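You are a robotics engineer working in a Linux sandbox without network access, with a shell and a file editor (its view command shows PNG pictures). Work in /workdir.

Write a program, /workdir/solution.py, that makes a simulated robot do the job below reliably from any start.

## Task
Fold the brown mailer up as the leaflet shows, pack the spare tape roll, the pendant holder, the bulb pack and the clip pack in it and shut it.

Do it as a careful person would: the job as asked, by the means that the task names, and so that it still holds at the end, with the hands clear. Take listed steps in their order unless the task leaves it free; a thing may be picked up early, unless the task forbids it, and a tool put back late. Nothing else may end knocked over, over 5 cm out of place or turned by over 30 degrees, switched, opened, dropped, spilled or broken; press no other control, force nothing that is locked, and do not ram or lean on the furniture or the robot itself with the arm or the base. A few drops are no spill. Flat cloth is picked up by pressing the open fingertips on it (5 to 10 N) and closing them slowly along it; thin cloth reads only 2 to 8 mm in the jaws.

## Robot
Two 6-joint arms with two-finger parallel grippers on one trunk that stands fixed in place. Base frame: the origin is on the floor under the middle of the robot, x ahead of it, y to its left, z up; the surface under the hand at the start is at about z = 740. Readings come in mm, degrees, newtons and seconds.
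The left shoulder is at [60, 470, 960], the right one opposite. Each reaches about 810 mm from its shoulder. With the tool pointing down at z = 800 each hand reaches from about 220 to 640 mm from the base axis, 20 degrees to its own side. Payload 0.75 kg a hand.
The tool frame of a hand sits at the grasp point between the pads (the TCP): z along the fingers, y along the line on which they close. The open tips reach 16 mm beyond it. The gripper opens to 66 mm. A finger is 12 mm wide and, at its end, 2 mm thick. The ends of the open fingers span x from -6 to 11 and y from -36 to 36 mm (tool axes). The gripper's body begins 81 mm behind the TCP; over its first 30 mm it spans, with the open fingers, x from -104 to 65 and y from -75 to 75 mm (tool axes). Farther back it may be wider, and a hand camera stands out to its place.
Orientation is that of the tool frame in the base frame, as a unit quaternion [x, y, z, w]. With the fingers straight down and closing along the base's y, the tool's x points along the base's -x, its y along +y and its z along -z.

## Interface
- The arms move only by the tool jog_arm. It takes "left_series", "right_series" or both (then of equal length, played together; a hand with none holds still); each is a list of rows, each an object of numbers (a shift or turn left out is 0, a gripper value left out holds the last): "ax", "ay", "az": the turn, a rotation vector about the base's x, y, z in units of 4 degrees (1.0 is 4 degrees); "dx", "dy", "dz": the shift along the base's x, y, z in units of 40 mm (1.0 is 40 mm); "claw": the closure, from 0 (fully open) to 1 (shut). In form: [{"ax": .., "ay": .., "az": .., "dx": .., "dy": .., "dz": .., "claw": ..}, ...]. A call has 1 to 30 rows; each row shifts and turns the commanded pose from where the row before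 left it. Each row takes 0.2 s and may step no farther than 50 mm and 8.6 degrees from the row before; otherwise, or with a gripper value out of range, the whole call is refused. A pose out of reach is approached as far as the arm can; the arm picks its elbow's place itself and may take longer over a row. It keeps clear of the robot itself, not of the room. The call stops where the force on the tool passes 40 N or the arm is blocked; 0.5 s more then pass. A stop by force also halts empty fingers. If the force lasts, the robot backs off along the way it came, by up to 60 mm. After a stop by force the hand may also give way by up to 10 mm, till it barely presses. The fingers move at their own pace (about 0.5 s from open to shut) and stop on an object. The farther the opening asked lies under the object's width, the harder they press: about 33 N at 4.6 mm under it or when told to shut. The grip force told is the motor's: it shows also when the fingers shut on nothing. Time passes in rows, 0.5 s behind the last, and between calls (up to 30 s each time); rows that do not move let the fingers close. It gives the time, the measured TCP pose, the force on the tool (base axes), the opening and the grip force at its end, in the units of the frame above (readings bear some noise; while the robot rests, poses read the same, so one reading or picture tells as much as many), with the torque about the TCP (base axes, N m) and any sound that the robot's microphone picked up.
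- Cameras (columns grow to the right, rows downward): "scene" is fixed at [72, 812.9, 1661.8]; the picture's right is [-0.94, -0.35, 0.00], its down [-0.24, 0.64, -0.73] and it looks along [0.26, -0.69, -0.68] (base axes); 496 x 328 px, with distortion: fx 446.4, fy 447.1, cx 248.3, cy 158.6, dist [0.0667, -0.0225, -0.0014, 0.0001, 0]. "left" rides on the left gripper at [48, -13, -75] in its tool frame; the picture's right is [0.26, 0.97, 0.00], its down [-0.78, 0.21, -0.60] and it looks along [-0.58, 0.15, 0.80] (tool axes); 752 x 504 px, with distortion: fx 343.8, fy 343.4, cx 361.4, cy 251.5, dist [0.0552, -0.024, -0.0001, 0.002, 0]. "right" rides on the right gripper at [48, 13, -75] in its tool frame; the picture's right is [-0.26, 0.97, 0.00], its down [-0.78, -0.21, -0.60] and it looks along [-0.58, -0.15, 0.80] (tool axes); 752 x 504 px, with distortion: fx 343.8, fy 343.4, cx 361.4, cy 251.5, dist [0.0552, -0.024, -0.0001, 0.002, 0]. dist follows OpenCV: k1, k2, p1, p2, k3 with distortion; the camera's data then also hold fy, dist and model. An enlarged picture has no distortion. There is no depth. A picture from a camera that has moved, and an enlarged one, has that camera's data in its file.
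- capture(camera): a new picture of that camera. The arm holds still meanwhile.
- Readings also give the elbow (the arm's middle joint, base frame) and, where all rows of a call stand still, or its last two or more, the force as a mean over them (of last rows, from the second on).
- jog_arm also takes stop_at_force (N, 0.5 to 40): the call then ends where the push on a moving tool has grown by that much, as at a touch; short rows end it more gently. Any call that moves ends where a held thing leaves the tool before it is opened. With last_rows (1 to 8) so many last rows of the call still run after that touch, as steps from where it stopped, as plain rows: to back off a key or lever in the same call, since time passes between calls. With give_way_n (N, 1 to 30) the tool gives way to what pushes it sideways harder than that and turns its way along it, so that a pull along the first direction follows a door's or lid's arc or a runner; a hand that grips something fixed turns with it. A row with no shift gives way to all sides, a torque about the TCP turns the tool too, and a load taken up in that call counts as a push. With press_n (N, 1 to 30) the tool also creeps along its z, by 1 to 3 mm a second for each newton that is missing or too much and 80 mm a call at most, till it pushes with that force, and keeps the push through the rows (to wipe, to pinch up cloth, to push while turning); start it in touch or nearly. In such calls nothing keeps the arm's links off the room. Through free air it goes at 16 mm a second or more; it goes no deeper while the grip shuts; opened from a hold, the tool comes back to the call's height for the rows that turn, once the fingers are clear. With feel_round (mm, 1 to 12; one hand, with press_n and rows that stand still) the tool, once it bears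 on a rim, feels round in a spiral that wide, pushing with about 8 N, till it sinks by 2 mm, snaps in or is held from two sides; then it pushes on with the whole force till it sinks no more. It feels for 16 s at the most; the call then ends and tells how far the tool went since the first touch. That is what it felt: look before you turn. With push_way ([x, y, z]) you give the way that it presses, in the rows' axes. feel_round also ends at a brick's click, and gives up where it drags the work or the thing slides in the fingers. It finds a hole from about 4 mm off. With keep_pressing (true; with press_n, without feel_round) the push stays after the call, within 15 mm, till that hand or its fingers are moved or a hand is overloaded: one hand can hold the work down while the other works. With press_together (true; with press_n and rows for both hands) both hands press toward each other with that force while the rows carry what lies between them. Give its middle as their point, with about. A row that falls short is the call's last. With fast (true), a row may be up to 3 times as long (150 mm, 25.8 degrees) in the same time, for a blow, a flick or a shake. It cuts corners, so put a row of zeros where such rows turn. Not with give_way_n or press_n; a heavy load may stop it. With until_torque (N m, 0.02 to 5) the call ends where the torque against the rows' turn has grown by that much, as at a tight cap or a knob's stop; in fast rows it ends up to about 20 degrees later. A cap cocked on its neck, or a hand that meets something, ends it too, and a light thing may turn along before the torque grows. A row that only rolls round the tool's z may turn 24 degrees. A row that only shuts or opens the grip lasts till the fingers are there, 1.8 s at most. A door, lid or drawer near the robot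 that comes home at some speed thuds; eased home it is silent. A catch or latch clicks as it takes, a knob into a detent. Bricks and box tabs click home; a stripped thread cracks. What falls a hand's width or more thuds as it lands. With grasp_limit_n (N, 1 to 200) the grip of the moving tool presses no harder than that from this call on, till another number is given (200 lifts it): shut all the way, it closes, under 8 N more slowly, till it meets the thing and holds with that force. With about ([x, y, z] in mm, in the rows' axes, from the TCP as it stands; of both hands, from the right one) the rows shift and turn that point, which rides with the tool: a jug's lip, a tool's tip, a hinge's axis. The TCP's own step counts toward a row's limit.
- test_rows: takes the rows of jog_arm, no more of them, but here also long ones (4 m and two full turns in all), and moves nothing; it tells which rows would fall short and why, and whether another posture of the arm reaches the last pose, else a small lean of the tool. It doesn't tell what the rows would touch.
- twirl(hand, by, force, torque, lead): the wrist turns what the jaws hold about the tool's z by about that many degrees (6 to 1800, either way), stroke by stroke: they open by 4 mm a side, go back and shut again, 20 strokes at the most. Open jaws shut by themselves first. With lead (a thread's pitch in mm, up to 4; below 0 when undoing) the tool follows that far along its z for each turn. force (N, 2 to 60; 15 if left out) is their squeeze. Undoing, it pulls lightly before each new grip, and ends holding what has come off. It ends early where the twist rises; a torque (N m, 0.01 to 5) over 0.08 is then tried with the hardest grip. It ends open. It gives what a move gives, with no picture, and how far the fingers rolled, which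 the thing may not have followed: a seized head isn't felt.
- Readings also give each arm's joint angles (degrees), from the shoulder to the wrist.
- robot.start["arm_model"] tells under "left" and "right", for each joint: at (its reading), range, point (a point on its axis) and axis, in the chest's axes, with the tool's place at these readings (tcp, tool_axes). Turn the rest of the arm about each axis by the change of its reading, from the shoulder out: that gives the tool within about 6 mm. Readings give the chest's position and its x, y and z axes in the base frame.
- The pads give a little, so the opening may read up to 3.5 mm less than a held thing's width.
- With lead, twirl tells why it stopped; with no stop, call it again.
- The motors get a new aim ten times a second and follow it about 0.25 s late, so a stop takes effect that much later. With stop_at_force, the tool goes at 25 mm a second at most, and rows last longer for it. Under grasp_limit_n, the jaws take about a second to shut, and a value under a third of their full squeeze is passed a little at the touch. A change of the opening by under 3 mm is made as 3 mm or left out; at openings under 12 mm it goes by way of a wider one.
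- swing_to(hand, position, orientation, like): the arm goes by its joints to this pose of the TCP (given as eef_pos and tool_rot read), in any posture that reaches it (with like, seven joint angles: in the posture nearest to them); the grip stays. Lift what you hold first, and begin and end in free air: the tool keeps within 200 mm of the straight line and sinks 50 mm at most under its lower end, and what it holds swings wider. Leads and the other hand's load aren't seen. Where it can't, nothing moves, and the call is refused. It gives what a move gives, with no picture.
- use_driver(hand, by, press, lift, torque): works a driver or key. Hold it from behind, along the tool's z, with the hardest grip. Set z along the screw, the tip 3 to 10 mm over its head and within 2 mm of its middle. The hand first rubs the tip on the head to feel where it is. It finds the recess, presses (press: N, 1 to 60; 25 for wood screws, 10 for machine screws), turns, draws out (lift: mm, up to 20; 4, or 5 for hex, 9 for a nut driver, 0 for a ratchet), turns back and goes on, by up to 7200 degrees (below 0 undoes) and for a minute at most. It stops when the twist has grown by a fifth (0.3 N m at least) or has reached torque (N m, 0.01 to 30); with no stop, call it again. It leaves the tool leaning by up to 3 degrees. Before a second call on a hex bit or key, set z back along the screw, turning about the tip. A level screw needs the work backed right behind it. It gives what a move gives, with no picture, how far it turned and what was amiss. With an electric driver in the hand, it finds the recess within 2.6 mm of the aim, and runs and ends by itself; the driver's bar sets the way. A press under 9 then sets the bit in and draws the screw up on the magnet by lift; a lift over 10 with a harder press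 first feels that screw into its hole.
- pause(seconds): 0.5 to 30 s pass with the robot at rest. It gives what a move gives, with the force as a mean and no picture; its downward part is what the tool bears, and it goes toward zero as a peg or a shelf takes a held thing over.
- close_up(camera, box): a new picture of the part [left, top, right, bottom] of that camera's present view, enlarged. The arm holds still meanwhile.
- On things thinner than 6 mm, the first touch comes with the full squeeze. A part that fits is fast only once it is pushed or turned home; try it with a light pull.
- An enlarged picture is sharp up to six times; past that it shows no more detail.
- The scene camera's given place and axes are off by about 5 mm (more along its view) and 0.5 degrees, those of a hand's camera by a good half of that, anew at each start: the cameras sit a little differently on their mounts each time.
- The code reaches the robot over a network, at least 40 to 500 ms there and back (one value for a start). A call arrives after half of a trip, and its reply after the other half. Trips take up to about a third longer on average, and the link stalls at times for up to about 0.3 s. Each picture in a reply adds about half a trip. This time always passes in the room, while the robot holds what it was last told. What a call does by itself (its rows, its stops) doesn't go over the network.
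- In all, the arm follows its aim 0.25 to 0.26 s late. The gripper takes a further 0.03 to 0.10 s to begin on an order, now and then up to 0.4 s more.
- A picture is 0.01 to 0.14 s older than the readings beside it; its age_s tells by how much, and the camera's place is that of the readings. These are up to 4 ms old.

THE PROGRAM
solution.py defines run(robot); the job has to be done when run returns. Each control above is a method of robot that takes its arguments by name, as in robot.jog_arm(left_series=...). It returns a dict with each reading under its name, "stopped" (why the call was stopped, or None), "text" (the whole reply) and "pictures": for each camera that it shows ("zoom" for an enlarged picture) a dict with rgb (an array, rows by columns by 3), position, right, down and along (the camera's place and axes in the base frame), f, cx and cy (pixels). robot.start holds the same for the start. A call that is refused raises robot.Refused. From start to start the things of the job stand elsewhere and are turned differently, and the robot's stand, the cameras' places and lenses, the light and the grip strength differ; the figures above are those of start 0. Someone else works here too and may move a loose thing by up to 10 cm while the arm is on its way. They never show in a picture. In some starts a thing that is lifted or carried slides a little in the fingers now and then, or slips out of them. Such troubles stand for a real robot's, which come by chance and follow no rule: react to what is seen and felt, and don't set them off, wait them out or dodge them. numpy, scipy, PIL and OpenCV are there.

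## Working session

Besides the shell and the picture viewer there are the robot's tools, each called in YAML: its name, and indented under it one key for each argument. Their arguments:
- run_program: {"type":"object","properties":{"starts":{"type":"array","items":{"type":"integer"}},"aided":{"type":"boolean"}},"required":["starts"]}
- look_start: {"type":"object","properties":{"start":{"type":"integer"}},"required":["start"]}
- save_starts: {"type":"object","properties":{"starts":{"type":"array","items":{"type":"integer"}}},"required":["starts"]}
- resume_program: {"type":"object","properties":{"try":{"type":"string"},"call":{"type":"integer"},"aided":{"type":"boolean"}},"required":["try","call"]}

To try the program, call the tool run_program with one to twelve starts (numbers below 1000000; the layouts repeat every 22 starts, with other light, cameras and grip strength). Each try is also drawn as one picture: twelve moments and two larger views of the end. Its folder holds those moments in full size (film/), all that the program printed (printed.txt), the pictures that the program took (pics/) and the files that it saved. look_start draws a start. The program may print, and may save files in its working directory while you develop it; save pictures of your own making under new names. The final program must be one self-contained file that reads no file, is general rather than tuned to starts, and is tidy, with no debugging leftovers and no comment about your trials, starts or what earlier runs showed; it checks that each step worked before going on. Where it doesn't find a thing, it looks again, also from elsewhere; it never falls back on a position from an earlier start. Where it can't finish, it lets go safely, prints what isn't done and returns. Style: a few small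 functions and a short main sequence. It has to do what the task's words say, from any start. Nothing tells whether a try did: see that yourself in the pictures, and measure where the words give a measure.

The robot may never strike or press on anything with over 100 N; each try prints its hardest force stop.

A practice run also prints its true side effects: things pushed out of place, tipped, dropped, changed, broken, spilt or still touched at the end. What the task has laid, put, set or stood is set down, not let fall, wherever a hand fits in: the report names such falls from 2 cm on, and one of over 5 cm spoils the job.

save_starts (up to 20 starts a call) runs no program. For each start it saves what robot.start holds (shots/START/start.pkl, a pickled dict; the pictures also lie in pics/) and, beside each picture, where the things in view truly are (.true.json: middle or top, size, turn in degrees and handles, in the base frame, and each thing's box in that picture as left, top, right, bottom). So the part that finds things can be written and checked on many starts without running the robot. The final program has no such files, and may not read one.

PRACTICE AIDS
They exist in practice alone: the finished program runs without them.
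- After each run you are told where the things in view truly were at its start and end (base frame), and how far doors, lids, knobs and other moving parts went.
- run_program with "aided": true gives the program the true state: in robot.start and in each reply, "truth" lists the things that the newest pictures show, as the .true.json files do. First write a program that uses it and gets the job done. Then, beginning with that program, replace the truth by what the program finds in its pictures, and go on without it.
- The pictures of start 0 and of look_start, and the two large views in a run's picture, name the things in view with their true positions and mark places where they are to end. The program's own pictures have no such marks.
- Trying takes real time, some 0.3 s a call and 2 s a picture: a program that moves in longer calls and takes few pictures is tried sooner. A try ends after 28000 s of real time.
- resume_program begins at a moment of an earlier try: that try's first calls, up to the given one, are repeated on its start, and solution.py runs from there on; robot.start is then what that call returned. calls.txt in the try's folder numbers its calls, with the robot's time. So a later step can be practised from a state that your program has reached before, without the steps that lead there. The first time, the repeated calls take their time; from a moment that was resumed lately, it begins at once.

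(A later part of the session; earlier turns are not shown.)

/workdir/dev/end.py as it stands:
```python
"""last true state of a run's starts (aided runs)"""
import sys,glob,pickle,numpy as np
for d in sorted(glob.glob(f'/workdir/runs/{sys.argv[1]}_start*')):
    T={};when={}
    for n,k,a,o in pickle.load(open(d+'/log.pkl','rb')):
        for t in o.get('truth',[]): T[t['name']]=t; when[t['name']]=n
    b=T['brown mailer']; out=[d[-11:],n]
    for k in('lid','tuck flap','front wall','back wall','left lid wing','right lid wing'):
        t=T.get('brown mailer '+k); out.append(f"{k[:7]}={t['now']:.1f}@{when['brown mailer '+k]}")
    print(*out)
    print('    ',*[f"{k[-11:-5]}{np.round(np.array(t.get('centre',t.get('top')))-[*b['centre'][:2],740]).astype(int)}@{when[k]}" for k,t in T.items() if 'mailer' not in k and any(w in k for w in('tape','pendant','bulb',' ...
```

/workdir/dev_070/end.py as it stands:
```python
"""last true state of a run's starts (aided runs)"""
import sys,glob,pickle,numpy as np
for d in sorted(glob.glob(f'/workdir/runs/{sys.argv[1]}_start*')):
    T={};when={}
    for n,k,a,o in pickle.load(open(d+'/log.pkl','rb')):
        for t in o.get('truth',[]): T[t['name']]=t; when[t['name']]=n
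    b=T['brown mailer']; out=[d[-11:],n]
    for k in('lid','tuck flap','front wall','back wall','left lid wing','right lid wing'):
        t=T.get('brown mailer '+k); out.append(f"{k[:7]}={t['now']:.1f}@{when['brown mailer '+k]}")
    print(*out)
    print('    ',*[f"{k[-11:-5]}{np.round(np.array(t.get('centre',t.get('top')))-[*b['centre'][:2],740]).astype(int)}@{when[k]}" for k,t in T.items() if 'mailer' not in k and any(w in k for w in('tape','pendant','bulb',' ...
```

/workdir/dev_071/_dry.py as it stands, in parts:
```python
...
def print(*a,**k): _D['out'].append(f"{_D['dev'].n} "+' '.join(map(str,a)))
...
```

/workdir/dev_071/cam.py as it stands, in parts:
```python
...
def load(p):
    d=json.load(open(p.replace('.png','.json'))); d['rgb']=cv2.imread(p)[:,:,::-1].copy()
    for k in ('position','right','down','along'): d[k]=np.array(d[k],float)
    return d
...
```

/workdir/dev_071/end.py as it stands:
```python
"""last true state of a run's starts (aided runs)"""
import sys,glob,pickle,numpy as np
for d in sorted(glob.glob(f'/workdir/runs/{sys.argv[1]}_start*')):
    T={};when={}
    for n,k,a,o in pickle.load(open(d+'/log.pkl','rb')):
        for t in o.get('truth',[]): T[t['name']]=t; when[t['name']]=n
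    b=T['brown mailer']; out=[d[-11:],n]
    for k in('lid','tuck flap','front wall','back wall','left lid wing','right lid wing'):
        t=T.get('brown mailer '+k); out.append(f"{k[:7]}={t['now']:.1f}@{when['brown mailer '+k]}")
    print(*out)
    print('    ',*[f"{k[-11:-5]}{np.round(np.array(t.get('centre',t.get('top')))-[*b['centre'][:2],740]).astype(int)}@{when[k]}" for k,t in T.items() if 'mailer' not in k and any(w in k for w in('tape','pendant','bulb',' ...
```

run_program:
  starts: [112,115,105,108,116,117,118,119,120,121]
  aided: true

```text
start 112: the program ran to its end; ended at 1772 s after 932 calls; force stops 0; side effects: none; picture: runs/071_start112/film.png
truly, at the start (base frame, mm): brown mailer middle [385.0, -14.0, 741.0], turned -120.0 degrees; spare tape roll middle [342.0, 218.0, 748.0], turned 58.0 degrees; brown mailer inside top [389.0, -16.0, 743.0], turned -120.0 degrees; pendant holder middle [467.0, 252.0, 756.0], turned -96.0 degrees; bulb pack middle [346.0, -307.0, 755.0], turned -50.0 degrees; clip pack middle [467.0, -321.0, 751.0], turned -92.0 degrees; brown mailer left front ear middle [370.0, 128.0, 741.0], turned to -0.0 degrees (shut 90.0, open 0.0); brown mailer front wall middle [312.0, 29.0, 741.0], turned to 0.0 degrees (shut 90.0, open 0.0); brown mailer left outer wall middle [447.0, 92.0, 741.0], turned to -0.0 degrees (shut 90.0, open 0.0); brown mailer left wall top middle [463.0, 120.0, 741.0], turned to 0.0 degrees (shut 90.0, open 0.0); brown mailer right back ear middle [400.0, -155.0, 741.0], turned to 0.0 degrees (shut 90.0, open 0.0); brown mailer right inner wall middle [292.0, -175.0, 741.0], turned to 0.0 degrees (shut 90.0, open 0.0); brown mailer right wall top middle [308.0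, -148.0, 741.0], turned to 0.0 degrees (shut 90.0, open 0.0); brown mailer left inner wall middle [479.0, 148.0, 741.0], turned to 0.0 degrees (shut 90.0, open 0.0); brown mailer right outer wall middle [324.0, -120.0, 741.0], turned to -0.0 degrees (shut 90.0, open 0.0); brown mailer right lid wing middle [481.0, -189.0, 741.0], turned to 0.0 degrees (shut 90.0, open 0.0)
truly, at the end (base frame, mm): brown mailer right wall top middle [388.0, -92.0, 800.0], turned to 87.9 degrees (shut 90.0, open 0.0); brown mailer left wall top middle [378.0, 88.0, 800.0], turned to 84.5 degrees (shut 90.0, open 0.0); brown mailer right outer wall middle [388.0, -95.0, 771.0], turned to 89.5 degrees (shut 90.0, open 0.0); brown mailer right inner wall middle [388.0, -88.0, 771.0], turned to 91.4 degrees (shut 90.0, open 0.0); brown mailer left outer wall middle [378.0, 92.0, 771.0], turned to 89.5 degrees (shut 90.0, open 0.0); brown mailer left inner wall middle [378.0, 85.0, 772.0], turned to 94.8 degrees (shut 90.0, open 0.0); brown mailer left lid wing middle [379.0, 78.0, 776.0], turned to 96.9 degrees (shut 90.0, open 0.0)
truly, parts that move: brown mailer left front ear turns from 90 (shut) to 0 (open) degrees: -0 at the start, -76.9 to 169.5 on the way, 89.5 at the end; brown mailer front wall turns from 90 (shut) to 0 (open) degrees: 0 at the start, 0 to 162.1 on the way, 89.3 at the end; brown mailer left outer wall turns from 90 (shut) to 0 (open) degrees: -0 at the start, -0.1 to 90.5 on the way, 89.5 at the end; brown mailer left wall top turns from 90 (shut) to 0 (open) degrees: 0 at the start, 0 to 98.3 on the way, 84.5 at the end; brown mailer right back ear turns from 90 (shut) to 0 (open) degrees: 0 at the start, -65.4 to 162.6 on the way, 89.5 at the end;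 brown mailer right inner wall turns from 90 (shut) to 0 (open) degrees: 0 at the start, 0 to 109.3 on the way, 91.4 at the end; brown mailer right wall top turns from 90 (shut) to 0 (open) degrees: 0 at the start, -4.5 to 98.4 on the way, 87.9 at the end; brown mailer left inner wall turns from 90 (shut) to 0 (open) degrees: 0 at the start, 0 to 109.9 on the way, 94.8 at the end
932 The mailer is folded, packed and shut.

start 115: the program ran to its end; ended at 1679 s after 945 calls; force stops 0; side effects: none; picture: runs/071_start115/film.png
truly, at the start (base frame, mm): brown mailer middle [331.0, -2.0, 741.0], turned -116.0 degrees; spare tape roll middle [445.0, 275.0, 748.0], turned 79.0 degrees; brown mailer inside top [335.0, -4.0, 743.0], turned -116.0 degrees; pendant holder middle [525.0, 221.0, 756.0], turned -121.0 degrees; bulb pack middle [325.0, -324.0, 755.0], turned -93.0 degrees; clip pack middle [391.0, -355.0, 751.0], turned -75.0 degrees; brown mailer left front ear middle [305.0, 138.0, 741.0], turned to -0.0 degrees (shut 90.0, open 0.0); brown mailer left outer wall middle [384.0, 108.0, 741.0], turned to -0.0 degrees (shut 90.0, open 0.0); brown mailer left wall top middle [398.0, 137.0, 741.0], turned to 0.0 degrees (shut 90.0, open 0.0); brown mailer left inner wall middle [412.0, 166.0, 741.0], turned to 0.0 degrees (shut 90.0, open 0.0); brown mailer front wall middle [254.0, 35.0, 741.0], turned to 0.0 degrees (shut 90.0, open 0.0); brown mailer left back ear middle [457.0, 64.0, 741.0], turned to 0.0 degrees (shut 90.0, open 0.0); brown mailer right back ear middle [357.0, -142.0, 741.0], turned to 0.0 degrees (shut 90.0, open 0.0); brown mailer right outer wall middle [278.0, -113.0, 741.0], turned to -0.0 degrees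 (shut 90.0, open 0.0); brown mailer right wall top middle [264.0, -142.0, 741.0], turned to 0.0 degrees (shut 90.0, open 0.0); brown mailer right inner wall middle [250.0, -171.0, 741.0], turned to 0.0 degrees (shut 90.0, open 0.0)
truly, at the end (base frame, mm): brown mailer right wall top middle [380.0, -96.0, 800.0], turned to 89.6 degrees (shut 90.0, open 0.0); brown mailer left wall top middle [374.0, 85.0, 800.0], turned to 84.7 degrees (shut 90.0, open 0.0); brown mailer right outer wall middle [380.0, -99.0, 771.0], turned to 89.5 degrees (shut 90.0, open 0.0); brown mailer right inner wall middle [380.0, -92.0, 771.0], turned to 89.7 degrees (shut 90.0, open 0.0); brown mailer left outer wall middle [374.0, 88.0, 771.0], turned to 89.5 degrees (shut 90.0, open 0.0); brown mailer left inner wall middle [374.0, 81.0, 772.0], turned to 94.5 degrees (shut 90.0, open 0.0); brown mailer left lid wing middle [375.0, 74.0, 776.0], turned to 96.7 degrees (shut 90.0, open 0.0)
truly, parts that move: brown mailer left front ear turns from 90 (shut) to 0 (open) degrees: -0 at the start, -75.2 to 167.8 on the way, 89.5 at the end; brown mailer left outer wall turns from 90 (shut) to 0 (open) degrees: -0 at the start, -0.5 to 90.5 on the way, 89.5 at the end; brown mailer left wall top turns from 90 (shut) to 0 (open) degrees: 0 at the start, 0 to 97.8 on the way, 84.7 at the end; brown mailer left inner wall turns from 90 (shut) to 0 (open) degrees: 0 at the start, 0 to 109.6 on the way, 94.5 at the end; brown mailer front wall turns from 90 (shut) to 0 (open) degrees: 0 at the start, 0 to 161.6 on the way, 89.3 at the end; brown mailer left back ear turns from 90 (shut) to 0 (open) degrees: 0 at the start, -78.8 to 157 on the way, 89.5 at the end; brown mailer right back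 ear turns from 90 (shut) to 0 (open) degrees: 0 at the start, -45.2 to 159.7 on the way, 89.5 at the end; brown mailer right outer wall turns from 90 (shut) to 0 (open) degrees: -0 at the start, -3.6 to 90.4 on the way, 89.5 at the end
945 The mailer is folded, packed and shut.

start 105: the program ran to its end; ended at 1584 s after 943 calls; force stops 0; side effects: none; picture: runs/071_start105/film.png
truly, at the start (base frame, mm): brown mailer middle [361.0, -25.0, 741.0], turned -112.0 degrees; spare tape roll middle [409.0, 278.0, 748.0], turned 56.0 degrees; brown mailer inside top [365.0, -26.0, 743.0], turned -112.0 degrees; pendant holder middle [330.0, 219.0, 756.0], turned -53.0 degrees; clip pack middle [400.0, -300.0, 751.0], turned -119.0 degrees; brown mailer right back ear middle [395.0, -163.0, 741.0], turned to 0.0 degrees (shut 90.0, open 0.0); brown mailer right outer wall middle [315.0, -138.0, 741.0], turned to -0.0 degrees (shut 90.0, open 0.0); brown mailer right wall top middle [302.0, -168.0, 741.0], turned to 0.0 degrees (shut 90.0, open 0.0); brown mailer right inner wall middle [290.0, -197.0, 741.0], turned to 0.0 degrees (shut 90.0, open 0.0); brown mailer right lid wing middle [479.0, -185.0, 741.0], turned to 0.0 degrees (shut 90.0, open 0.0); brown mailer back wall middle [440.0, -58.0, 741.0], turned to -0.0 degrees (shut 90.0, open 0.0); brown mailer right front ear middle [240.0, -99.0, 741.0], turned to -0.0 degrees (shut 90.0, open 0.0); brown mailer lid middle [518.0, -89.0, 741.0], turned to -0.0 degrees (shut 90.0, open 0.0); brown mailer front wall middle [282.0, 8.0, 741.0], turned to 0.0 degrees (shut 90.0, open 0.0); brown mailer tuck flap middle [592.0, -120.0, 741.0], turned to -0.0 degrees (shut 90.0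, open 0.0); brown mailer left front ear middle [327.0, 113.0, 741.0], turned to -0.0 degrees (shut 90.0, open 0.0)
truly, at the end (base frame, mm): brown mailer right wall top middle [385.0, -97.0, 800.0], turned to 89.3 degrees (shut 90.0, open 0.0); brown mailer left wall top middle [379.0, 83.0, 800.0], turned to 85.8 degrees (shut 90.0, open 0.0); brown mailer right outer wall middle [385.0, -100.0, 771.0], turned to 89.5 degrees (shut 90.0, open 0.0); brown mailer right inner wall middle [385.0, -93.0, 771.0], turned to 90.0 degrees (shut 90.0, open 0.0); brown mailer left outer wall middle [378.0, 87.0, 771.0], turned to 89.5 degrees (shut 90.0, open 0.0); brown mailer left inner wall middle [379.0, 80.0, 772.0], turned to 93.5 degrees (shut 90.0, open 0.0); brown mailer left lid wing middle [379.0, 73.0, 776.0], turned to 96.5 degrees (shut 90.0, open 0.0)
truly, parts that move: brown mailer right back ear turns from 90 (shut) to 0 (open) degrees: 0 at the start, -45.1 to 160.1 on the way, 89.5 at the end; brown mailer right outer wall turns from 90 (shut) to 0 (open) degrees: -0 at the start, -3.2 to 90.5 on the way, 89.5 at the end; brown mailer right wall top turns from 90 (shut) to 0 (open) degrees: 0 at the start, -4.1 to 98.2 on the way, 89.3 at the end; brown mailer right inner wall turns from 90 (shut) to 0 (open) degrees: 0 at the start, 0 to 103.6 on the way, 90 at the end; brown mailer right lid wing turns from 90 (shut) to 0 (open) degrees: 0 at the start, -0.3 to 172 on the way, 96.7 at the end; brown mailer back wall turns from 90 (shut) to 0 (open) degrees: -0 at the start, -0 to 162.6 on the way, 91.3 at the end; brown mailer right front ear turns from 90 (shut) to 0 (open) degrees: -0 at the start, -49.4 to 172 on the way, 89.5 at the end; brown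 mailer lid turns from 90 (shut) to 0 (open) degrees: -0 at the start, -0.5 to 91.1 on the way, 91.1 at the end
943 The mailer is folded, packed and shut.

start 108: the program ran to its end; ended at 1462 s after 960 calls; force stops 0; side effects: none; picture: runs/071_start108/film.png
truly, at the start (base frame, mm): brown mailer middle [371.0, -36.0, 741.0], turned -119.0 degrees; spare tape roll middle [277.0, 285.0, 748.0], turned 49.0 degrees; brown mailer inside top [375.0, -38.0, 743.0], turned -119.0 degrees; pendant holder middle [448.0, 248.0, 756.0], turned -121.0 degrees; bulb pack middle [397.0, -319.0, 755.0], turned -50.0 degrees; clip pack middle [539.0, -288.0, 751.0], turned -47.0 degrees; brown mailer right back ear middle [389.0, -177.0, 741.0], turned to 0.0 degrees (shut 90.0, open 0.0); brown mailer right wall top middle [296.0, -171.0, 741.0], turned to 0.0 degrees (shut 90.0, open 0.0); brown mailer right inner wall middle [281.0, -199.0, 741.0], turned to 0.0 degrees (shut 90.0, open 0.0); brown mailer right outer wall middle [312.0, -143.0, 741.0], turned to -0.0 degrees (shut 90.0, open 0.0); brown mailer right lid wing middle [470.0, -209.0, 741.0], turned to 0.0 degrees (shut 90.0, open 0.0); brown mailer back wall middle [446.0, -77.0, 741.0], turned to -0.0 degrees (shut 90.0, open 0.0); brown mailer right front ear middle [242.0, -95.0, 741.0], turned to -0.0 degrees (shut 90.0, open 0.0); brown mailer lid middle [519.0, -118.0, 741.0], turned to -0.0 degrees (shut 90.0, open 0.0); brown mailer left front ear middle [354.0, 106.0, 741.0], turned to -0.0 degrees (shut 90.0, open 0.0); brown mailer front wall middle [297.0, 6.0, 741.0], turned to 0.0 degrees (shut 90.0, open 0.0)
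truly, at the end (base frame, mm): brown mailer right wall top middle [386.0, -91.0, 800.0], turned to 87.7 degrees (shut 90.0, open 0.0); brown mailer left wall top middle [381.0, 90.0, 800.0], turned to 86.1 degrees (shut 90.0, open 0.0); brown mailer right outer wall middle [386.0, -94.0, 771.0], turned to 89.5 degrees (shut 90.0, open 0.0); brown mailer left outer wall middle [381.0, 93.0, 771.0], turned to 89.5 degrees (shut 90.0, open 0.0); brown mailer right inner wall middle [386.0, -87.0, 771.0], turned to 91.6 degrees (shut 90.0, open 0.0); brown mailer left inner wall middle [381.0, 86.0, 771.0], turned to 93.2 degrees (shut 90.0, open 0.0); brown mailer left lid wing middle [381.0, 79.0, 776.0], turned to 95.9 degrees (shut 90.0, open 0.0)
truly, parts that move: brown mailer right back ear turns from 90 (shut) to 0 (open) degrees: 0 at the start, -45.1 to 156.1 on the way, 89.5 at the end; brown mailer right wall top turns from 90 (shut) to 0 (open) degrees: 0 at the start, -4.2 to 98.9 on the way, 87.7 at the end; brown mailer right inner wall turns from 90 (shut) to 0 (open) degrees: 0 at the start, 0 to 109.5 on the way, 91.6 at the end; brown mailer right outer wall turns from 90 (shut) to 0 (open) degrees: -0 at the start, -1.2 to 90.4 on the way, 89.5 at the end; brown mailer right lid wing turns from 90 (shut) to 0 (open) degrees: 0 at the start, 0 to 172 on the way, 95.5 at the end; brown mailer back wall turns from 90 (shut) to 0 (open) degrees: -0 at the start, -0 to 162.7 on the way, 91.2 at the end; brown mailer right front ear turns from 90 (shut) to 0 (open) degrees: -0 at the start, -46.2 to 172 on the way, 89.5 at the end; brown mailer lid turns from 90 (shut) to 0 (open) degrees: -0 at the start, -0.6 to 91.1 on the way, 91.1 at the end
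960 The mailer is folded, packed and shut.

start 116: the program ran to its end; ended at 1583 s after 906 calls; force stops 0; side effects: none; picture: runs/071_start116/film.png
truly, at the start (base frame, mm): brown mailer middle [333.0, -27.0, 741.0], turned -75.0 degrees; spare tape roll middle [299.0, 341.0, 748.0], turned 41.0 degrees; brown mailer inside top [337.0, -26.0, 743.0], turned -75.0 degrees; pendant holder middle [492.0, 252.0, 756.0], turned -58.0 degrees; bulb pack middle [277.0, -307.0, 755.0], turned -54.0 degrees; clip pack middle [507.0, -306.0, 751.0], turned -88.0 degrees; brown mailer right wall top middle [372.0, -177.0, 741.0], turned to 0.0 degrees (shut 90.0, open 0.0); brown mailer right outer wall middle [364.0, -146.0, 741.0], turned to -0.0 degrees (shut 90.0, open 0.0); brown mailer right inner wall middle [380.0, -208.0, 741.0], turned to 0.0 degrees (shut 90.0, open 0.0); brown mailer right back ear middle [443.0, -117.0, 741.0], turned to 0.0 degrees (shut 90.0, open 0.0); brown mailer right front ear middle [280.0, -159.0, 741.0], turned to -0.0 degrees (shut 90.0, open 0.0); brown mailer right lid wing middle [524.0, -84.0, 741.0], turned to 0.0 degrees (shut 90.0, open 0.0); brown mailer back wall middle [416.0, -6.0, 741.0], turned to -0.0 degrees (shut 90.0, open 0.0); brown mailer front wall middle [250.0, -49.0, 741.0], turned to 0.0 degrees (shut 90.0, open 0.0); brown mailer lid middle [497.0, 16.0, 741.0], turned to -0.0 degrees (shut 90.0, open 0.0); brown mailer left outer wall middle [302.0, 91.0, 741.0], turned to -0.0 degrees (shut 90.0, open 0.0)
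truly, at the end (base frame, mm): brown mailer right wall top middle [386.0, -107.0, 800.0], turned to 89.1 degrees (shut 90.0, open 0.0); brown mailer left wall top middle [385.0, 74.0, 800.0], turned to 87.5 degrees (shut 90.0, open 0.0); brown mailer right outer wall middle [386.0, -110.0, 771.0], turned to 89.5 degrees (shut 90.0, open 0.0); brown mailer right inner wall middle [386.0, -103.0, 771.0], turned to 90.2 degrees (shut 90.0, open 0.0); brown mailer left outer wall middle [385.0, 77.0, 771.0], turned to 89.5 degrees (shut 90.0, open 0.0); brown mailer left inner wall middle [385.0, 70.0, 771.0], turned to 91.8 degrees (shut 90.0, open 0.0); brown mailer left lid wing middle [385.0, 63.0, 776.0], turned to 96.9 degrees (shut 90.0, open 0.0)
truly, parts that move: brown mailer right wall top turns from 90 (shut) to 0 (open) degrees: 0 at the start, -3.7 to 99.2 on the way, 89.1 at the end; brown mailer right outer wall turns from 90 (shut) to 0 (open) degrees: -0 at the start, -3.3 to 90.4 on the way, 89.5 at the end; brown mailer right inner wall turns from 90 (shut) to 0 (open) degrees: 0 at the start, 0 to 109.5 on the way, 90.2 at the end; brown mailer right back ear turns from 90 (shut) to 0 (open) degrees: 0 at the start, -45.1 to 158.9 on the way, 89.5 at the end; brown mailer right front ear turns from 90 (shut) to 0 (open) degrees: -0 at the start, -67.2 to 172 on the way, 89.5 at the end; brown mailer right lid wing turns from 90 (shut) to 0 (open) degrees: 0 at the start, 0 to 172 on the way, 96.5 at the end; brown mailer back wall turns from 90 (shut) to 0 (open) degrees: -0 at the start, -0 to 162.5 on the way, 91.3 at the end; brown mailer front wall turns from 90 (shut) to 0 (open) degrees: 0 at the start, 0 to 162 on the way, 89.1 at the end
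906 The mailer is folded, packed and shut.

start 117: the program ran to its end; ended at 1719 s after 946 calls; force stops 0; side effects: none; picture: runs/071_start117/film.png
truly, at the start (base frame, mm): brown mailer middle [347.0, -49.0, 741.0], turned -111.0 degrees; spare tape roll middle [432.0, 273.0, 748.0], turned 16.0 degrees; brown mailer inside top [351.0, -50.0, 743.0], turned -111.0 degrees; pendant holder middle [310.0, 228.0, 756.0], turned -81.0 degrees; bulb pack middle [345.0, -287.0, 755.0], turned -111.0 degrees; clip pack middle [419.0, -302.0, 751.0], turned -86.0 degrees; brown mailer left front ear middle [310.0, 88.0, 741.0], turned to -0.0 degrees (shut 90.0, open 0.0); brown mailer right back ear middle [384.0, -186.0, 741.0], turned to 0.0 degrees (shut 90.0, open 0.0); brown mailer left wall top middle [403.0, 95.0, 741.0], turned to 0.0 degrees (shut 90.0, open 0.0); brown mailer left inner wall middle [414.0, 125.0, 741.0], turned to 0.0 degrees (shut 90.0, open 0.0); brown mailer left outer wall middle [391.0, 65.0, 741.0], turned to -0.0 degrees (shut 90.0, open 0.0); brown mailer right lid wing middle [469.0, -207.0, 741.0], turned to 0.0 degrees (shut 90.0, open 0.0); brown mailer right wall top middle [292.0, -194.0, 741.0], turned to 0.0 degrees (shut 90.0, open 0.0); brown mailer right inner wall middle [280.0, -223.0, 741.0], turned to 0.0 degrees (shut 90.0, open 0.0); brown mailer right outer wall middle [303.0, -163.0, 741.0], turned to -0.0 degrees (shut 90.0, open 0.0); brown mailer front wall middle [268.0, -18.0, 741.0], turned to 0.0 degrees (shut 90.0, open 0.0)
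truly, at the end (base frame, mm): brown mailer right wall top middle [397.0, -94.0, 800.0], turned to 88.1 degrees (shut 90.0, open 0.0); brown mailer left wall top middle [387.0, 87.0, 800.0], turned to 87.8 degrees (shut 90.0, open 0.0); brown mailer right outer wall middle [397.0, -97.0, 771.0], turned to 89.5 degrees (shut 90.0, open 0.0); brown mailer left outer wall middle [386.0, 90.0, 771.0], turned to 89.5 degrees (shut 90.0, open 0.0); brown mailer right inner wall middle [396.0, -90.0, 771.0], turned to 91.2 degrees (shut 90.0, open 0.0); brown mailer right lid wing middle [397.0, -83.0, 776.0], turned to 96.7 degrees (shut 90.0, open 0.0); brown mailer left inner wall middle [387.0, 83.0, 771.0], turned to 91.5 degrees (shut 90.0, open 0.0); brown mailer left lid wing middle [388.0, 76.0, 776.0], turned to 96.5 degrees (shut 90.0, open 0.0)
truly, parts that move: brown mailer left front ear turns from 90 (shut) to 0 (open) degrees: -0 at the start, -77 to 169.2 on the way, 89.5 at the end; brown mailer right back ear turns from 90 (shut) to 0 (open) degrees: 0 at the start, -59.9 to 156.5 on the way, 89.5 at the end; brown mailer left wall top turns from 90 (shut) to 0 (open) degrees: 0 at the start, 0 to 99 on the way, 87.8 at the end; brown mailer left inner wall turns from 90 (shut) to 0 (open) degrees: 0 at the start, 0 to 108.2 on the way, 91.5 at the end; brown mailer left outer wall turns from 90 (shut) to 0 (open) degrees: -0 at the start, -1.9 to 90.4 on the way, 89.5 at the end; brown mailer right lid wing turns from 90 (shut) to 0 (open) degrees: 0 at the start, 0 to 172 on the way, 96.7 at the end; brown mailer right wall top turns from 90 (shut) to 0 (open) degrees: 0 at the start, -4 to 98.6 on the way, 88.1 at the end; brown mailer right inner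 wall turns from 90 (shut) to 0 (open) degrees: 0 at the start, 0 to 106.5 on the way, 91.2 at the end
946 The mailer is folded, packed and shut.

start 118: the program ran to its end; ended at 1746 s after 912 calls; force stops 0; side effects: none; picture: runs/071_start118/film.png
truly, at the start (base frame, mm): brown mailer middle [358.0, -41.0, 741.0], turned -124.0 degrees; spare tape roll middle [303.0, 340.0, 748.0], turned 47.0 degrees; brown mailer inside top [361.0, -43.0, 743.0], turned -124.0 degrees; pendant holder middle [512.0, 288.0, 756.0], turned -108.0 degrees; bulb pack middle [329.0, -311.0, 755.0], turned -111.0 degrees; clip pack middle [406.0, -312.0, 751.0], turned -90.0 degrees; brown mailer right outer wall middle [290.0, -143.0, 741.0], turned to -0.0 degrees (shut 90.0, open 0.0); brown mailer right wall top middle [272.0, -170.0, 741.0], turned to 0.0 degrees (shut 90.0, open 0.0); brown mailer right back ear middle [364.0, -183.0, 741.0], turned to 0.0 degrees (shut 90.0, open 0.0); brown mailer right inner wall middle [255.0, -196.0, 741.0], turned to 0.0 degrees (shut 90.0, open 0.0); brown mailer right front ear middle [224.0, -90.0, 741.0], turned to -0.0 degrees (shut 90.0, open 0.0); brown mailer back wall middle [429.0, -89.0, 741.0], turned to -0.0 degrees (shut 90.0, open 0.0); brown mailer left front ear middle [352.0, 101.0, 741.0], turned to -0.0 degrees (shut 90.0, open 0.0); brown mailer right lid wing middle [443.0, -221.0, 741.0], turned to 0.0 degrees (shut 90.0, open 0.0); brown mailer front wall middle [287.0, 6.0, 741.0], turned to 0.0 degrees (shut 90.0, open 0.0); brown mailer lid middle [499.0, -135.0, 741.0], turned to -0.0 degrees (shut 90.0, open 0.0)
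truly, at the end (base frame, mm): brown mailer right wall top middle [385.0, -92.0, 800.0], turned to 86.4 degrees (shut 90.0, open 0.0); brown mailer left wall top middle [376.0, 88.0, 800.0], turned to 86.3 degrees (shut 90.0, open 0.0); brown mailer right outer wall middle [385.0, -95.0, 771.0], turned to 89.5 degrees (shut 90.0, open 0.0); brown mailer left outer wall middle [376.0, 92.0, 771.0], turned to 89.5 degrees (shut 90.0, open 0.0); brown mailer right inner wall middle [385.0, -88.0, 771.0], turned to 92.8 degrees (shut 90.0, open 0.0); brown mailer left inner wall middle [376.0, 84.0, 771.0], turned to 93.0 degrees (shut 90.0, open 0.0); brown mailer left lid wing middle [377.0, 78.0, 776.0], turned to 96.9 degrees (shut 90.0, open 0.0)
truly, parts that move: brown mailer right outer wall turns from 90 (shut) to 0 (open) degrees: -0 at the start, -2.9 to 90.5 on the way, 89.5 at the end; brown mailer right wall top turns from 90 (shut) to 0 (open) degrees: 0 at the start, -3.3 to 99.5 on the way, 86.4 at the end; brown mailer right back ear turns from 90 (shut) to 0 (open) degrees: 0 at the start, -78.8 to 162.5 on the way, 89.5 at the end; brown mailer right inner wall turns from 90 (shut) to 0 (open) degrees: 0 at the start, -0.1 to 109.8 on the way, 92.8 at the end; brown mailer right front ear turns from 90 (shut) to 0 (open) degrees: -0 at the start, -48.2 to 172 on the way, 89.5 at the end; brown mailer back wall turns from 90 (shut) to 0 (open) degrees: -0 at the start, -0 to 162.7 on the way, 91.2 at the end; brown mailer left front ear turns from 90 (shut) to 0 (open) degrees: -0 at the start, -76.9 to 168.7 on the way, 89.5 at the end; brown mailer right lid wing turns from 90 (shut) to 0 (open) degrees: 0 at the start, 0 to 172 on the way, 96.9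 at the end
912 The mailer is folded, packed and shut.

start 119: the program ran to its end; ended at 1689 s after 932 calls; force stops 0; side effects: none; picture: runs/071_start119/film.png
truly, at the start (base frame, mm): brown mailer middle [353.0, -7.0, 741.0], turned -67.0 degrees; spare tape roll middle [281.0, 275.0, 748.0], turned 51.0 degrees; brown mailer inside top [357.0, -5.0, 743.0], turned -67.0 degrees; pendant holder middle [553.0, 310.0, 756.0], turned -114.0 degrees; bulb pack middle [392.0, -300.0, 755.0], turned -95.0 degrees; clip pack middle [468.0, -333.0, 751.0], turned -51.0 degrees; brown mailer left outer wall middle [305.0, 106.0, 741.0], turned to -0.0 degrees (shut 90.0, open 0.0); brown mailer left wall top middle [293.0, 136.0, 741.0], turned to 0.0 degrees (shut 90.0, open 0.0); brown mailer left back ear middle [386.0, 132.0, 741.0], turned to 0.0 degrees (shut 90.0, open 0.0); brown mailer left inner wall middle [280.0, 165.0, 741.0], turned to 0.0 degrees (shut 90.0, open 0.0); brown mailer left front ear middle [231.0, 66.0, 741.0], turned to -0.0 degrees (shut 90.0, open 0.0); brown mailer back wall middle [432.0, 27.0, 741.0], turned to -0.0 degrees (shut 90.0, open 0.0); brown mailer right front ear middle [320.0, -145.0, 741.0], turned to -0.0 degrees (shut 90.0, open 0.0); brown mailer left lid wing middle [470.0, 155.0, 741.0], turned to 0.0 degrees (shut 90.0, open 0.0); brown mailer front wall middle [275.0, -40.0, 741.0], turned to 0.0 degrees (shut 90.0, open 0.0); brown mailer right outer wall middle [401.0, -120.0, 741.0], turned to -0.0 degrees (shut 90.0, open 0.0)
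truly, at the end (base frame, mm): brown mailer right wall top middle [390.0, -89.0, 800.0], turned to 88.2 degrees (shut 90.0, open 0.0); brown mailer left wall top middle [375.0, 91.0, 800.0], turned to 85.4 degrees (shut 90.0, open 0.0); brown mailer right outer wall middle [390.0, -92.0, 771.0], turned to 89.5 degrees (shut 90.0, open 0.0); brown mailer left outer wall middle [375.0, 95.0, 771.0], turned to 89.5 degrees (shut 90.0, open 0.0); brown mailer right inner wall middle [389.0, -85.0, 771.0], turned to 91.1 degrees (shut 90.0, open 0.0); brown mailer left inner wall middle [375.0, 87.0, 772.0], turned to 93.9 degrees (shut 90.0, open 0.0); brown mailer left lid wing middle [376.0, 80.0, 776.0], turned to 97.4 degrees (shut 90.0, open 0.0)
truly, parts that move: brown mailer left outer wall turns from 90 (shut) to 0 (open) degrees: -0 at the start, -1.9 to 90.5 on the way, 89.5 at the end; brown mailer left wall top turns from 90 (shut) to 0 (open) degrees: 0 at the start, 0 to 99.5 on the way, 85.4 at the end; brown mailer left back ear turns from 90 (shut) to 0 (open) degrees: 0 at the start, -78.8 to 166.4 on the way, 89.5 at the end; brown mailer left inner wall turns from 90 (shut) to 0 (open) degrees: 0 at the start, 0 to 110.4 on the way, 93.9 at the end; brown mailer left front ear turns from 90 (shut) to 0 (open) degrees: -0 at the start, -76 to 170 on the way, 89.5 at the end; brown mailer back wall turns from 90 (shut) to 0 (open) degrees: -0 at the start, -0 to 162.7 on the way, 91.3 at the end; brown mailer right front ear turns from 90 (shut) to 0 (open) degrees: -0 at the start, -62.7 to 172 on the way, 89.5 at the end; brown mailer left lid wing turns from 90 (shut) to 0 (open) degrees: 0 at the start, -1.4 to 172 on the way, 97.4 at the end
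932 The mailer is folded, packed and shut.

start 120: the program ran to its end; ended at 1478 s after 903 calls; force stops 0; side effects: none; picture: runs/071_start120/film.png
truly, at the start (base frame, mm): brown mailer middle [369.0, -35.0, 741.0], turned -116.0 degrees; spare tape roll middle [446.0, 261.0, 748.0], turned 64.0 degrees; brown mailer inside top [373.0, -37.0, 743.0], turned -116.0 degrees; pendant holder middle [536.0, 221.0, 756.0], turned -60.0 degrees; bulb pack middle [261.0, -312.0, 755.0], turned -85.0 degrees; clip pack middle [404.0, -287.0, 751.0], turned -84.0 degrees; brown mailer right back ear middle [395.0, -175.0, 741.0], turned to 0.0 degrees (shut 90.0, open 0.0); brown mailer right outer wall middle [316.0, -146.0, 741.0], turned to -0.0 degrees (shut 90.0, open 0.0); brown mailer right wall top middle [302.0, -175.0, 741.0], turned to 0.0 degrees (shut 90.0, open 0.0); brown mailer right inner wall middle [288.0, -203.0, 741.0], turned to 0.0 degrees (shut 90.0, open 0.0); brown mailer right lid wing middle [478.0, -202.0, 741.0], turned to 0.0 degrees (shut 90.0, open 0.0); brown mailer back wall middle [446.0, -73.0, 741.0], turned to -0.0 degrees (shut 90.0, open 0.0); brown mailer right front ear middle [243.0, -102.0, 741.0], turned to -0.0 degrees (shut 90.0, open 0.0); brown mailer lid middle [522.0, -109.0, 741.0], turned to -0.0 degrees (shut 90.0, open 0.0); brown mailer front wall middle [292.0, 2.0, 741.0], turned to 0.0 degrees (shut 90.0, open 0.0); brown mailer tuck flap middle [594.0, -144.0, 741.0], turned to -0.0 degrees (shut 90.0, open 0.0)
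truly, at the end (base frame, mm): brown mailer right wall top middle [385.0, -86.0, 800.0], turned to 88.6 degrees (shut 90.0, open 0.0); brown mailer left wall top middle [386.0, 95.0, 800.0], turned to 85.2 degrees (shut 90.0, open 0.0); brown mailer right outer wall middle [385.0, -89.0, 771.0], turned to 89.5 degrees (shut 90.0, open 0.0); brown mailer left outer wall middle [386.0, 98.0, 771.0], turned to 89.5 degrees (shut 90.0, open 0.0); brown mailer right inner wall middle [385.0, -82.0, 771.0], turned to 90.6 degrees (shut 90.0, open 0.0); brown mailer left inner wall middle [386.0, 91.0, 772.0], turned to 94.1 degrees (shut 90.0, open 0.0); brown mailer left lid wing middle [386.0, 84.0, 776.0], turned to 95.9 degrees (shut 90.0, open 0.0)
truly, parts that move: brown mailer right back ear turns from 90 (shut) to 0 (open) degrees: 0 at the start, -65.6 to 159.2 on the way, 89.5 at the end; brown mailer right outer wall turns from 90 (shut) to 0 (open) degrees: -0 at the start, -3.4 to 90.4 on the way, 89.5 at the end; brown mailer right wall top turns from 90 (shut) to 0 (open) degrees: 0 at the start, -4.2 to 98.3 on the way, 88.6 at the end; brown mailer right inner wall turns from 90 (shut) to 0 (open) degrees: 0 at the start, 0 to 109.5 on the way, 90.6 at the end; brown mailer right lid wing turns from 90 (shut) to 0 (open) degrees: 0 at the start, 0 to 172 on the way, 96 at the end; brown mailer back wall turns from 90 (shut) to 0 (open) degrees: -0 at the start, -0 to 162.6 on the way, 91.2 at the end; brown mailer right front ear turns from 90 (shut) to 0 (open) degrees: -0 at the start, -44.3 to 172 on the way, 89.5 at the end; brown mailer lid turns from 90 (shut) to 0 (open) degrees: -0 at the start, -0.9 to 91.2 on the way, 91.2 at the end
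903 The mailer is folded, packed and shut.

start 121: the program ran to its end; ended at 1579 s after 920 calls; force stops 0; side effects: none; picture: runs/071_start121/film.png
truly, at the start (base frame, mm): brown mailer middle [341.0, 20.0, 741.0], turned -68.0 degrees; spare tape roll middle [438.0, 314.0, 748.0], turned 45.0 degrees; brown mailer inside top [345.0, 22.0, 743.0], turned -68.0 degrees; pendant holder middle [567.0, 281.0, 756.0], turned -67.0 degrees; bulb pack middle [416.0, -295.0, 755.0], turned -118.0 degrees; clip pack middle [532.0, -299.0, 751.0], turned -57.0 degrees; brown mailer left outer wall middle [295.0, 134.0, 741.0], turned to -0.0 degrees (shut 90.0, open 0.0); brown mailer left back ear middle [376.0, 158.0, 741.0], turned to 0.0 degrees (shut 90.0, open 0.0); brown mailer left wall top middle [283.0, 164.0, 741.0], turned to 0.0 degrees (shut 90.0, open 0.0); brown mailer left inner wall middle [271.0, 193.0, 741.0], turned to 0.0 degrees (shut 90.0, open 0.0); brown mailer right front ear middle [306.0, -118.0, 741.0], turned to -0.0 degrees (shut 90.0, open 0.0); brown mailer back wall middle [420.0, 53.0, 741.0], turned to -0.0 degrees (shut 90.0, open 0.0); brown mailer left front ear middle [220.0, 95.0, 741.0], turned to -0.0 degrees (shut 90.0, open 0.0); brown mailer right outer wall middle [387.0, -93.0, 741.0], turned to -0.0 degrees (shut 90.0, open 0.0); brown mailer right wall top middle [399.0, -123.0, 741.0], turned to 0.0 degrees (shut 90.0, open 0.0); brown mailer right inner wall middle [411.0, -153.0, 741.0], turned to 0.0 degrees (shut 90.0, open 0.0)
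truly, at the end (base frame, mm): brown mailer right wall top middle [384.0, -96.0, 800.0], turned to 88.3 degrees (shut 90.0, open 0.0); brown mailer left wall top middle [374.0, 84.0, 800.0], turned to 83.8 degrees (shut 90.0, open 0.0); brown mailer right outer wall middle [384.0, -99.0, 771.0], turned to 89.5 degrees (shut 90.0, open 0.0); brown mailer right inner wall middle [384.0, -92.0, 771.0], turned to 91.0 degrees (shut 90.0, open 0.0); brown mailer left outer wall middle [374.0, 87.0, 771.0], turned to 89.5 degrees (shut 90.0, open 0.0); brown mailer left inner wall middle [374.0, 80.0, 772.0], turned to 95.5 degrees (shut 90.0, open 0.0); brown mailer left lid wing middle [375.0, 74.0, 776.0], turned to 96.3 degrees (shut 90.0, open 0.0)
truly, parts that move: brown mailer left outer wall turns from 90 (shut) to 0 (open) degrees: -0 at the start, -0.1 to 90.5 on the way, 89.5 at the end; brown mailer left back ear turns from 90 (shut) to 0 (open) degrees: 0 at the start, -78.8 to 155.8 on the way, 89.5 at the end; brown mailer left wall top turns from 90 (shut) to 0 (open) degrees: 0 at the start, 0 to 96.2 on the way, 83.8 at the end; brown mailer left inner wall turns from 90 (shut) to 0 (open) degrees: 0 at the start, 0 to 109.8 on the way, 95.5 at the end; brown mailer right front ear turns from 90 (shut) to 0 (open) degrees: -0 at the start, -61.2 to 172 on the way, 89.5 at the end; brown mailer back wall turns from 90 (shut) to 0 (open) degrees: -0 at the start, -0 to 162.6 on the way, 91.3 at the end; brown mailer left front ear turns from 90 (shut) to 0 (open) degrees: -0 at the start, -75.2 to 170.5 on the way, 89.5 at the end; brown mailer right outer wall turns from 90 (shut) to 0 (open) degrees: -0 at the start, -2.1 to 90.4 on the way, 89.5 at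 the end
920 The mailer is folded, packed and shut.
```

```bash
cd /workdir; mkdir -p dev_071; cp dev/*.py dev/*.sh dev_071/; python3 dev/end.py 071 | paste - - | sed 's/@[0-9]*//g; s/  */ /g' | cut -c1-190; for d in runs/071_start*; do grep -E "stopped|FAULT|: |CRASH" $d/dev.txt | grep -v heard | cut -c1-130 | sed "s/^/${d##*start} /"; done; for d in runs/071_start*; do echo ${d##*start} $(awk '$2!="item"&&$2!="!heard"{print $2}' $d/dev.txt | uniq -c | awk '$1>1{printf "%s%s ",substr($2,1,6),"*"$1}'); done
cat > dev/seat.py <<'E'
import pickle,sys,glob
for d in sorted(glob.glob(f'/workdir/runs/{sys.argv[1]}_start*')):
    out=[];last={}
    for n,k,a,o in pickle.load(open(d+'/log.pkl','rb')):
        T={t['name'][13:]:t.get('now') for t in o.get('truth',[])}; w=[x.split(':')[0] for x in o['where']]
        for sd in('left','right'):
            v=T.get(sd+' wall top')
            if v and ('press_side' in w or sd in last) and v>70:
                if sd not in last: last[sd]=v; out.append(f'{sd[0]}{v:.0f}')
                if abs(v-last[sd])>1.4: last[sd]=v; out.append(f"{sd[0]}{v:.0f}{[x for x in w if x not in('move','grip','swing','command','settle')][-1][:3]}")
    print(d[-3:],*out)
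E
python3 dev/seat.py 071; python3 dev/seat.py 070 | head -4
```

```text
71_start105 943 lid=91.1 tuck fl=88.5 front w=89.1 back wa=91.3 left li=96.5 right l=96.7	 e tape[21 30 11] dant h[ 33 -37 19] clip[-18 -32 14] bulb[-24 33 18]
71_start108 960 lid=91.1 tuck fl=88.4 front w=89.2 back wa=91.2 left li=95.9 right l=95.5	 e tape[22 30 11] dant h[ 29 -36 19] bulb[-22 31 18] clip[-16 -32 14]
71_start112 932 lid=91.4 tuck fl=88.1 front w=89.3 back wa=91.0 left li=96.9 right l=96.9	 e tape[22 32 11] dant h[ 30 -36 19] bulb[-23 29 18] clip[-17 -32 14]
71_start115 945 lid=91.4 tuck fl=88.1 front w=89.3 back wa=90.9 left li=96.7 right l=96.8	 e tape[23 30 11] dant h[ 31 -38 19] bulb[-23 32 18] clip[-18 -32 14]
71_start116 906 lid=91.1 tuck fl=88.5 front w=89.1 back wa=91.3 left li=96.9 right l=96.5	 e tape[25 30 11] dant h[ 31 -39 19] bulb[-22 33 18] clip[-17 -32 14]
71_start117 946 lid=91.4 tuck fl=88.1 front w=89.3 back wa=90.9 left li=96.5 right l=96.7	 e tape[21 31 11] dant h[ 31 -36 19] bulb[-27 31 18] clip[-19 -32 14]
71_start118 912 lid=91.1 tuck fl=88.4 front w=89.2 back wa=91.2 left li=96.9 right l=96.9	 e tape[25 32 11] dant h[ 31 -35 19] bulb[-22 31 18] clip[-15 -32 14]
71_start119 932 lid=91.1 tuck fl=88.5 front w=89.2 back wa=91.3 left li=97.4 right l=96.8	 e tape[23 33 11] dant h[ 35 -33 19] bulb[-24 30 18] clip[-16 -32 14]
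71_start120 903 lid=91.2 tuck fl=88.4 front w=89.2 back wa=91.2 left li=95.9 right l=96.0	 e tape[24 30 11] dant h[ 30 -39 19] bulb[-23 30 18] clip[-20 -33 14]
71_start121 920 lid=91.1 tuck fl=88.5 front w=89.2 back wa=91.3 left li=96.3 right l=96.3	 e tape[23 32 11] dant h[ 32 -35 19] bulb[-28 27 18] clip[-20 -35 14]
105 cal*2 centre*2 lift_f*2 fold_e*2 fold_s*2 fold_s*2 pack*4 crease*3
108 cal*2 centre*2 lift_f*2 fold_s*2 fold_s*2 pack*4 crease*3
112 cal*2 centre*3 lift_f*3 fold_e*2 fold_s*2 fold_s*2 pack*4 crease*3
115 cal*2 lift_f*2 fold_e*2 square*2 fold_s*2 fold_s*2 pack*4 crease*3
116 cal*2 lift_f*3 fold_e*2 fold_s*2 fold_s*2 pack*4 crease*3
117 cal*2 lift_f*2 fold_s*2 fold_s*2 pack*4 crease*3
118 cal*2 centre*2 lift_f*3 fold_e*2 fold_s*2 fold_s*2 pack*4 crease*2
119 cal*2 lift_f*3 fold_s*2 fold_s*2 pack*4 crease*3
120 cal*2 centre*2 lift_f*3 fold_e*2 fold_s*2 fold_s*2 pack*4 crease*3
121 cal*2 lift_f*3 fold_s*2 fold_s*2 pack*4 crease*3
105 l81 l92pre l90rol r80 r90pre l88lea l86lea
108 l80 l91pre l89rai l88lea r80 r90pre l86lea r88lea
112 l80 l89pre l88lat r80 r90pre l86lea r88lea
115 l81 l90pre l89rol l86lea r81 r91pre l85lea r90lea
116 l80 l90pre r82 r91pre l88lea r89lea
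117 l80 l90pre r80 r90pre l88lea r88lea
118 l80 l90pre l88rol r80 r89pre l86lea r86lea
119 l80 l91pre l89sco l87lea r80 r90pre l85fol r88lea
120 l80 l90pre l89sco l87lea r80 r91pre l85lea r89lea
121 l82 l89pre l88sco l86lea r80 r90pre l84lea r88lea
100 l81 l95pre l93lea r80 r94pre l91hol l89lea r92lea
101 l80 l94pre l92lea l90lea r80 r94pre l89lea l86lea r92lea
102 l80 l94pre l92lat l91lea r80 r95pre l89lea r92lea
103 l80 l95pre l94lat l92lea r80 r94pre l90lea r92lea
```

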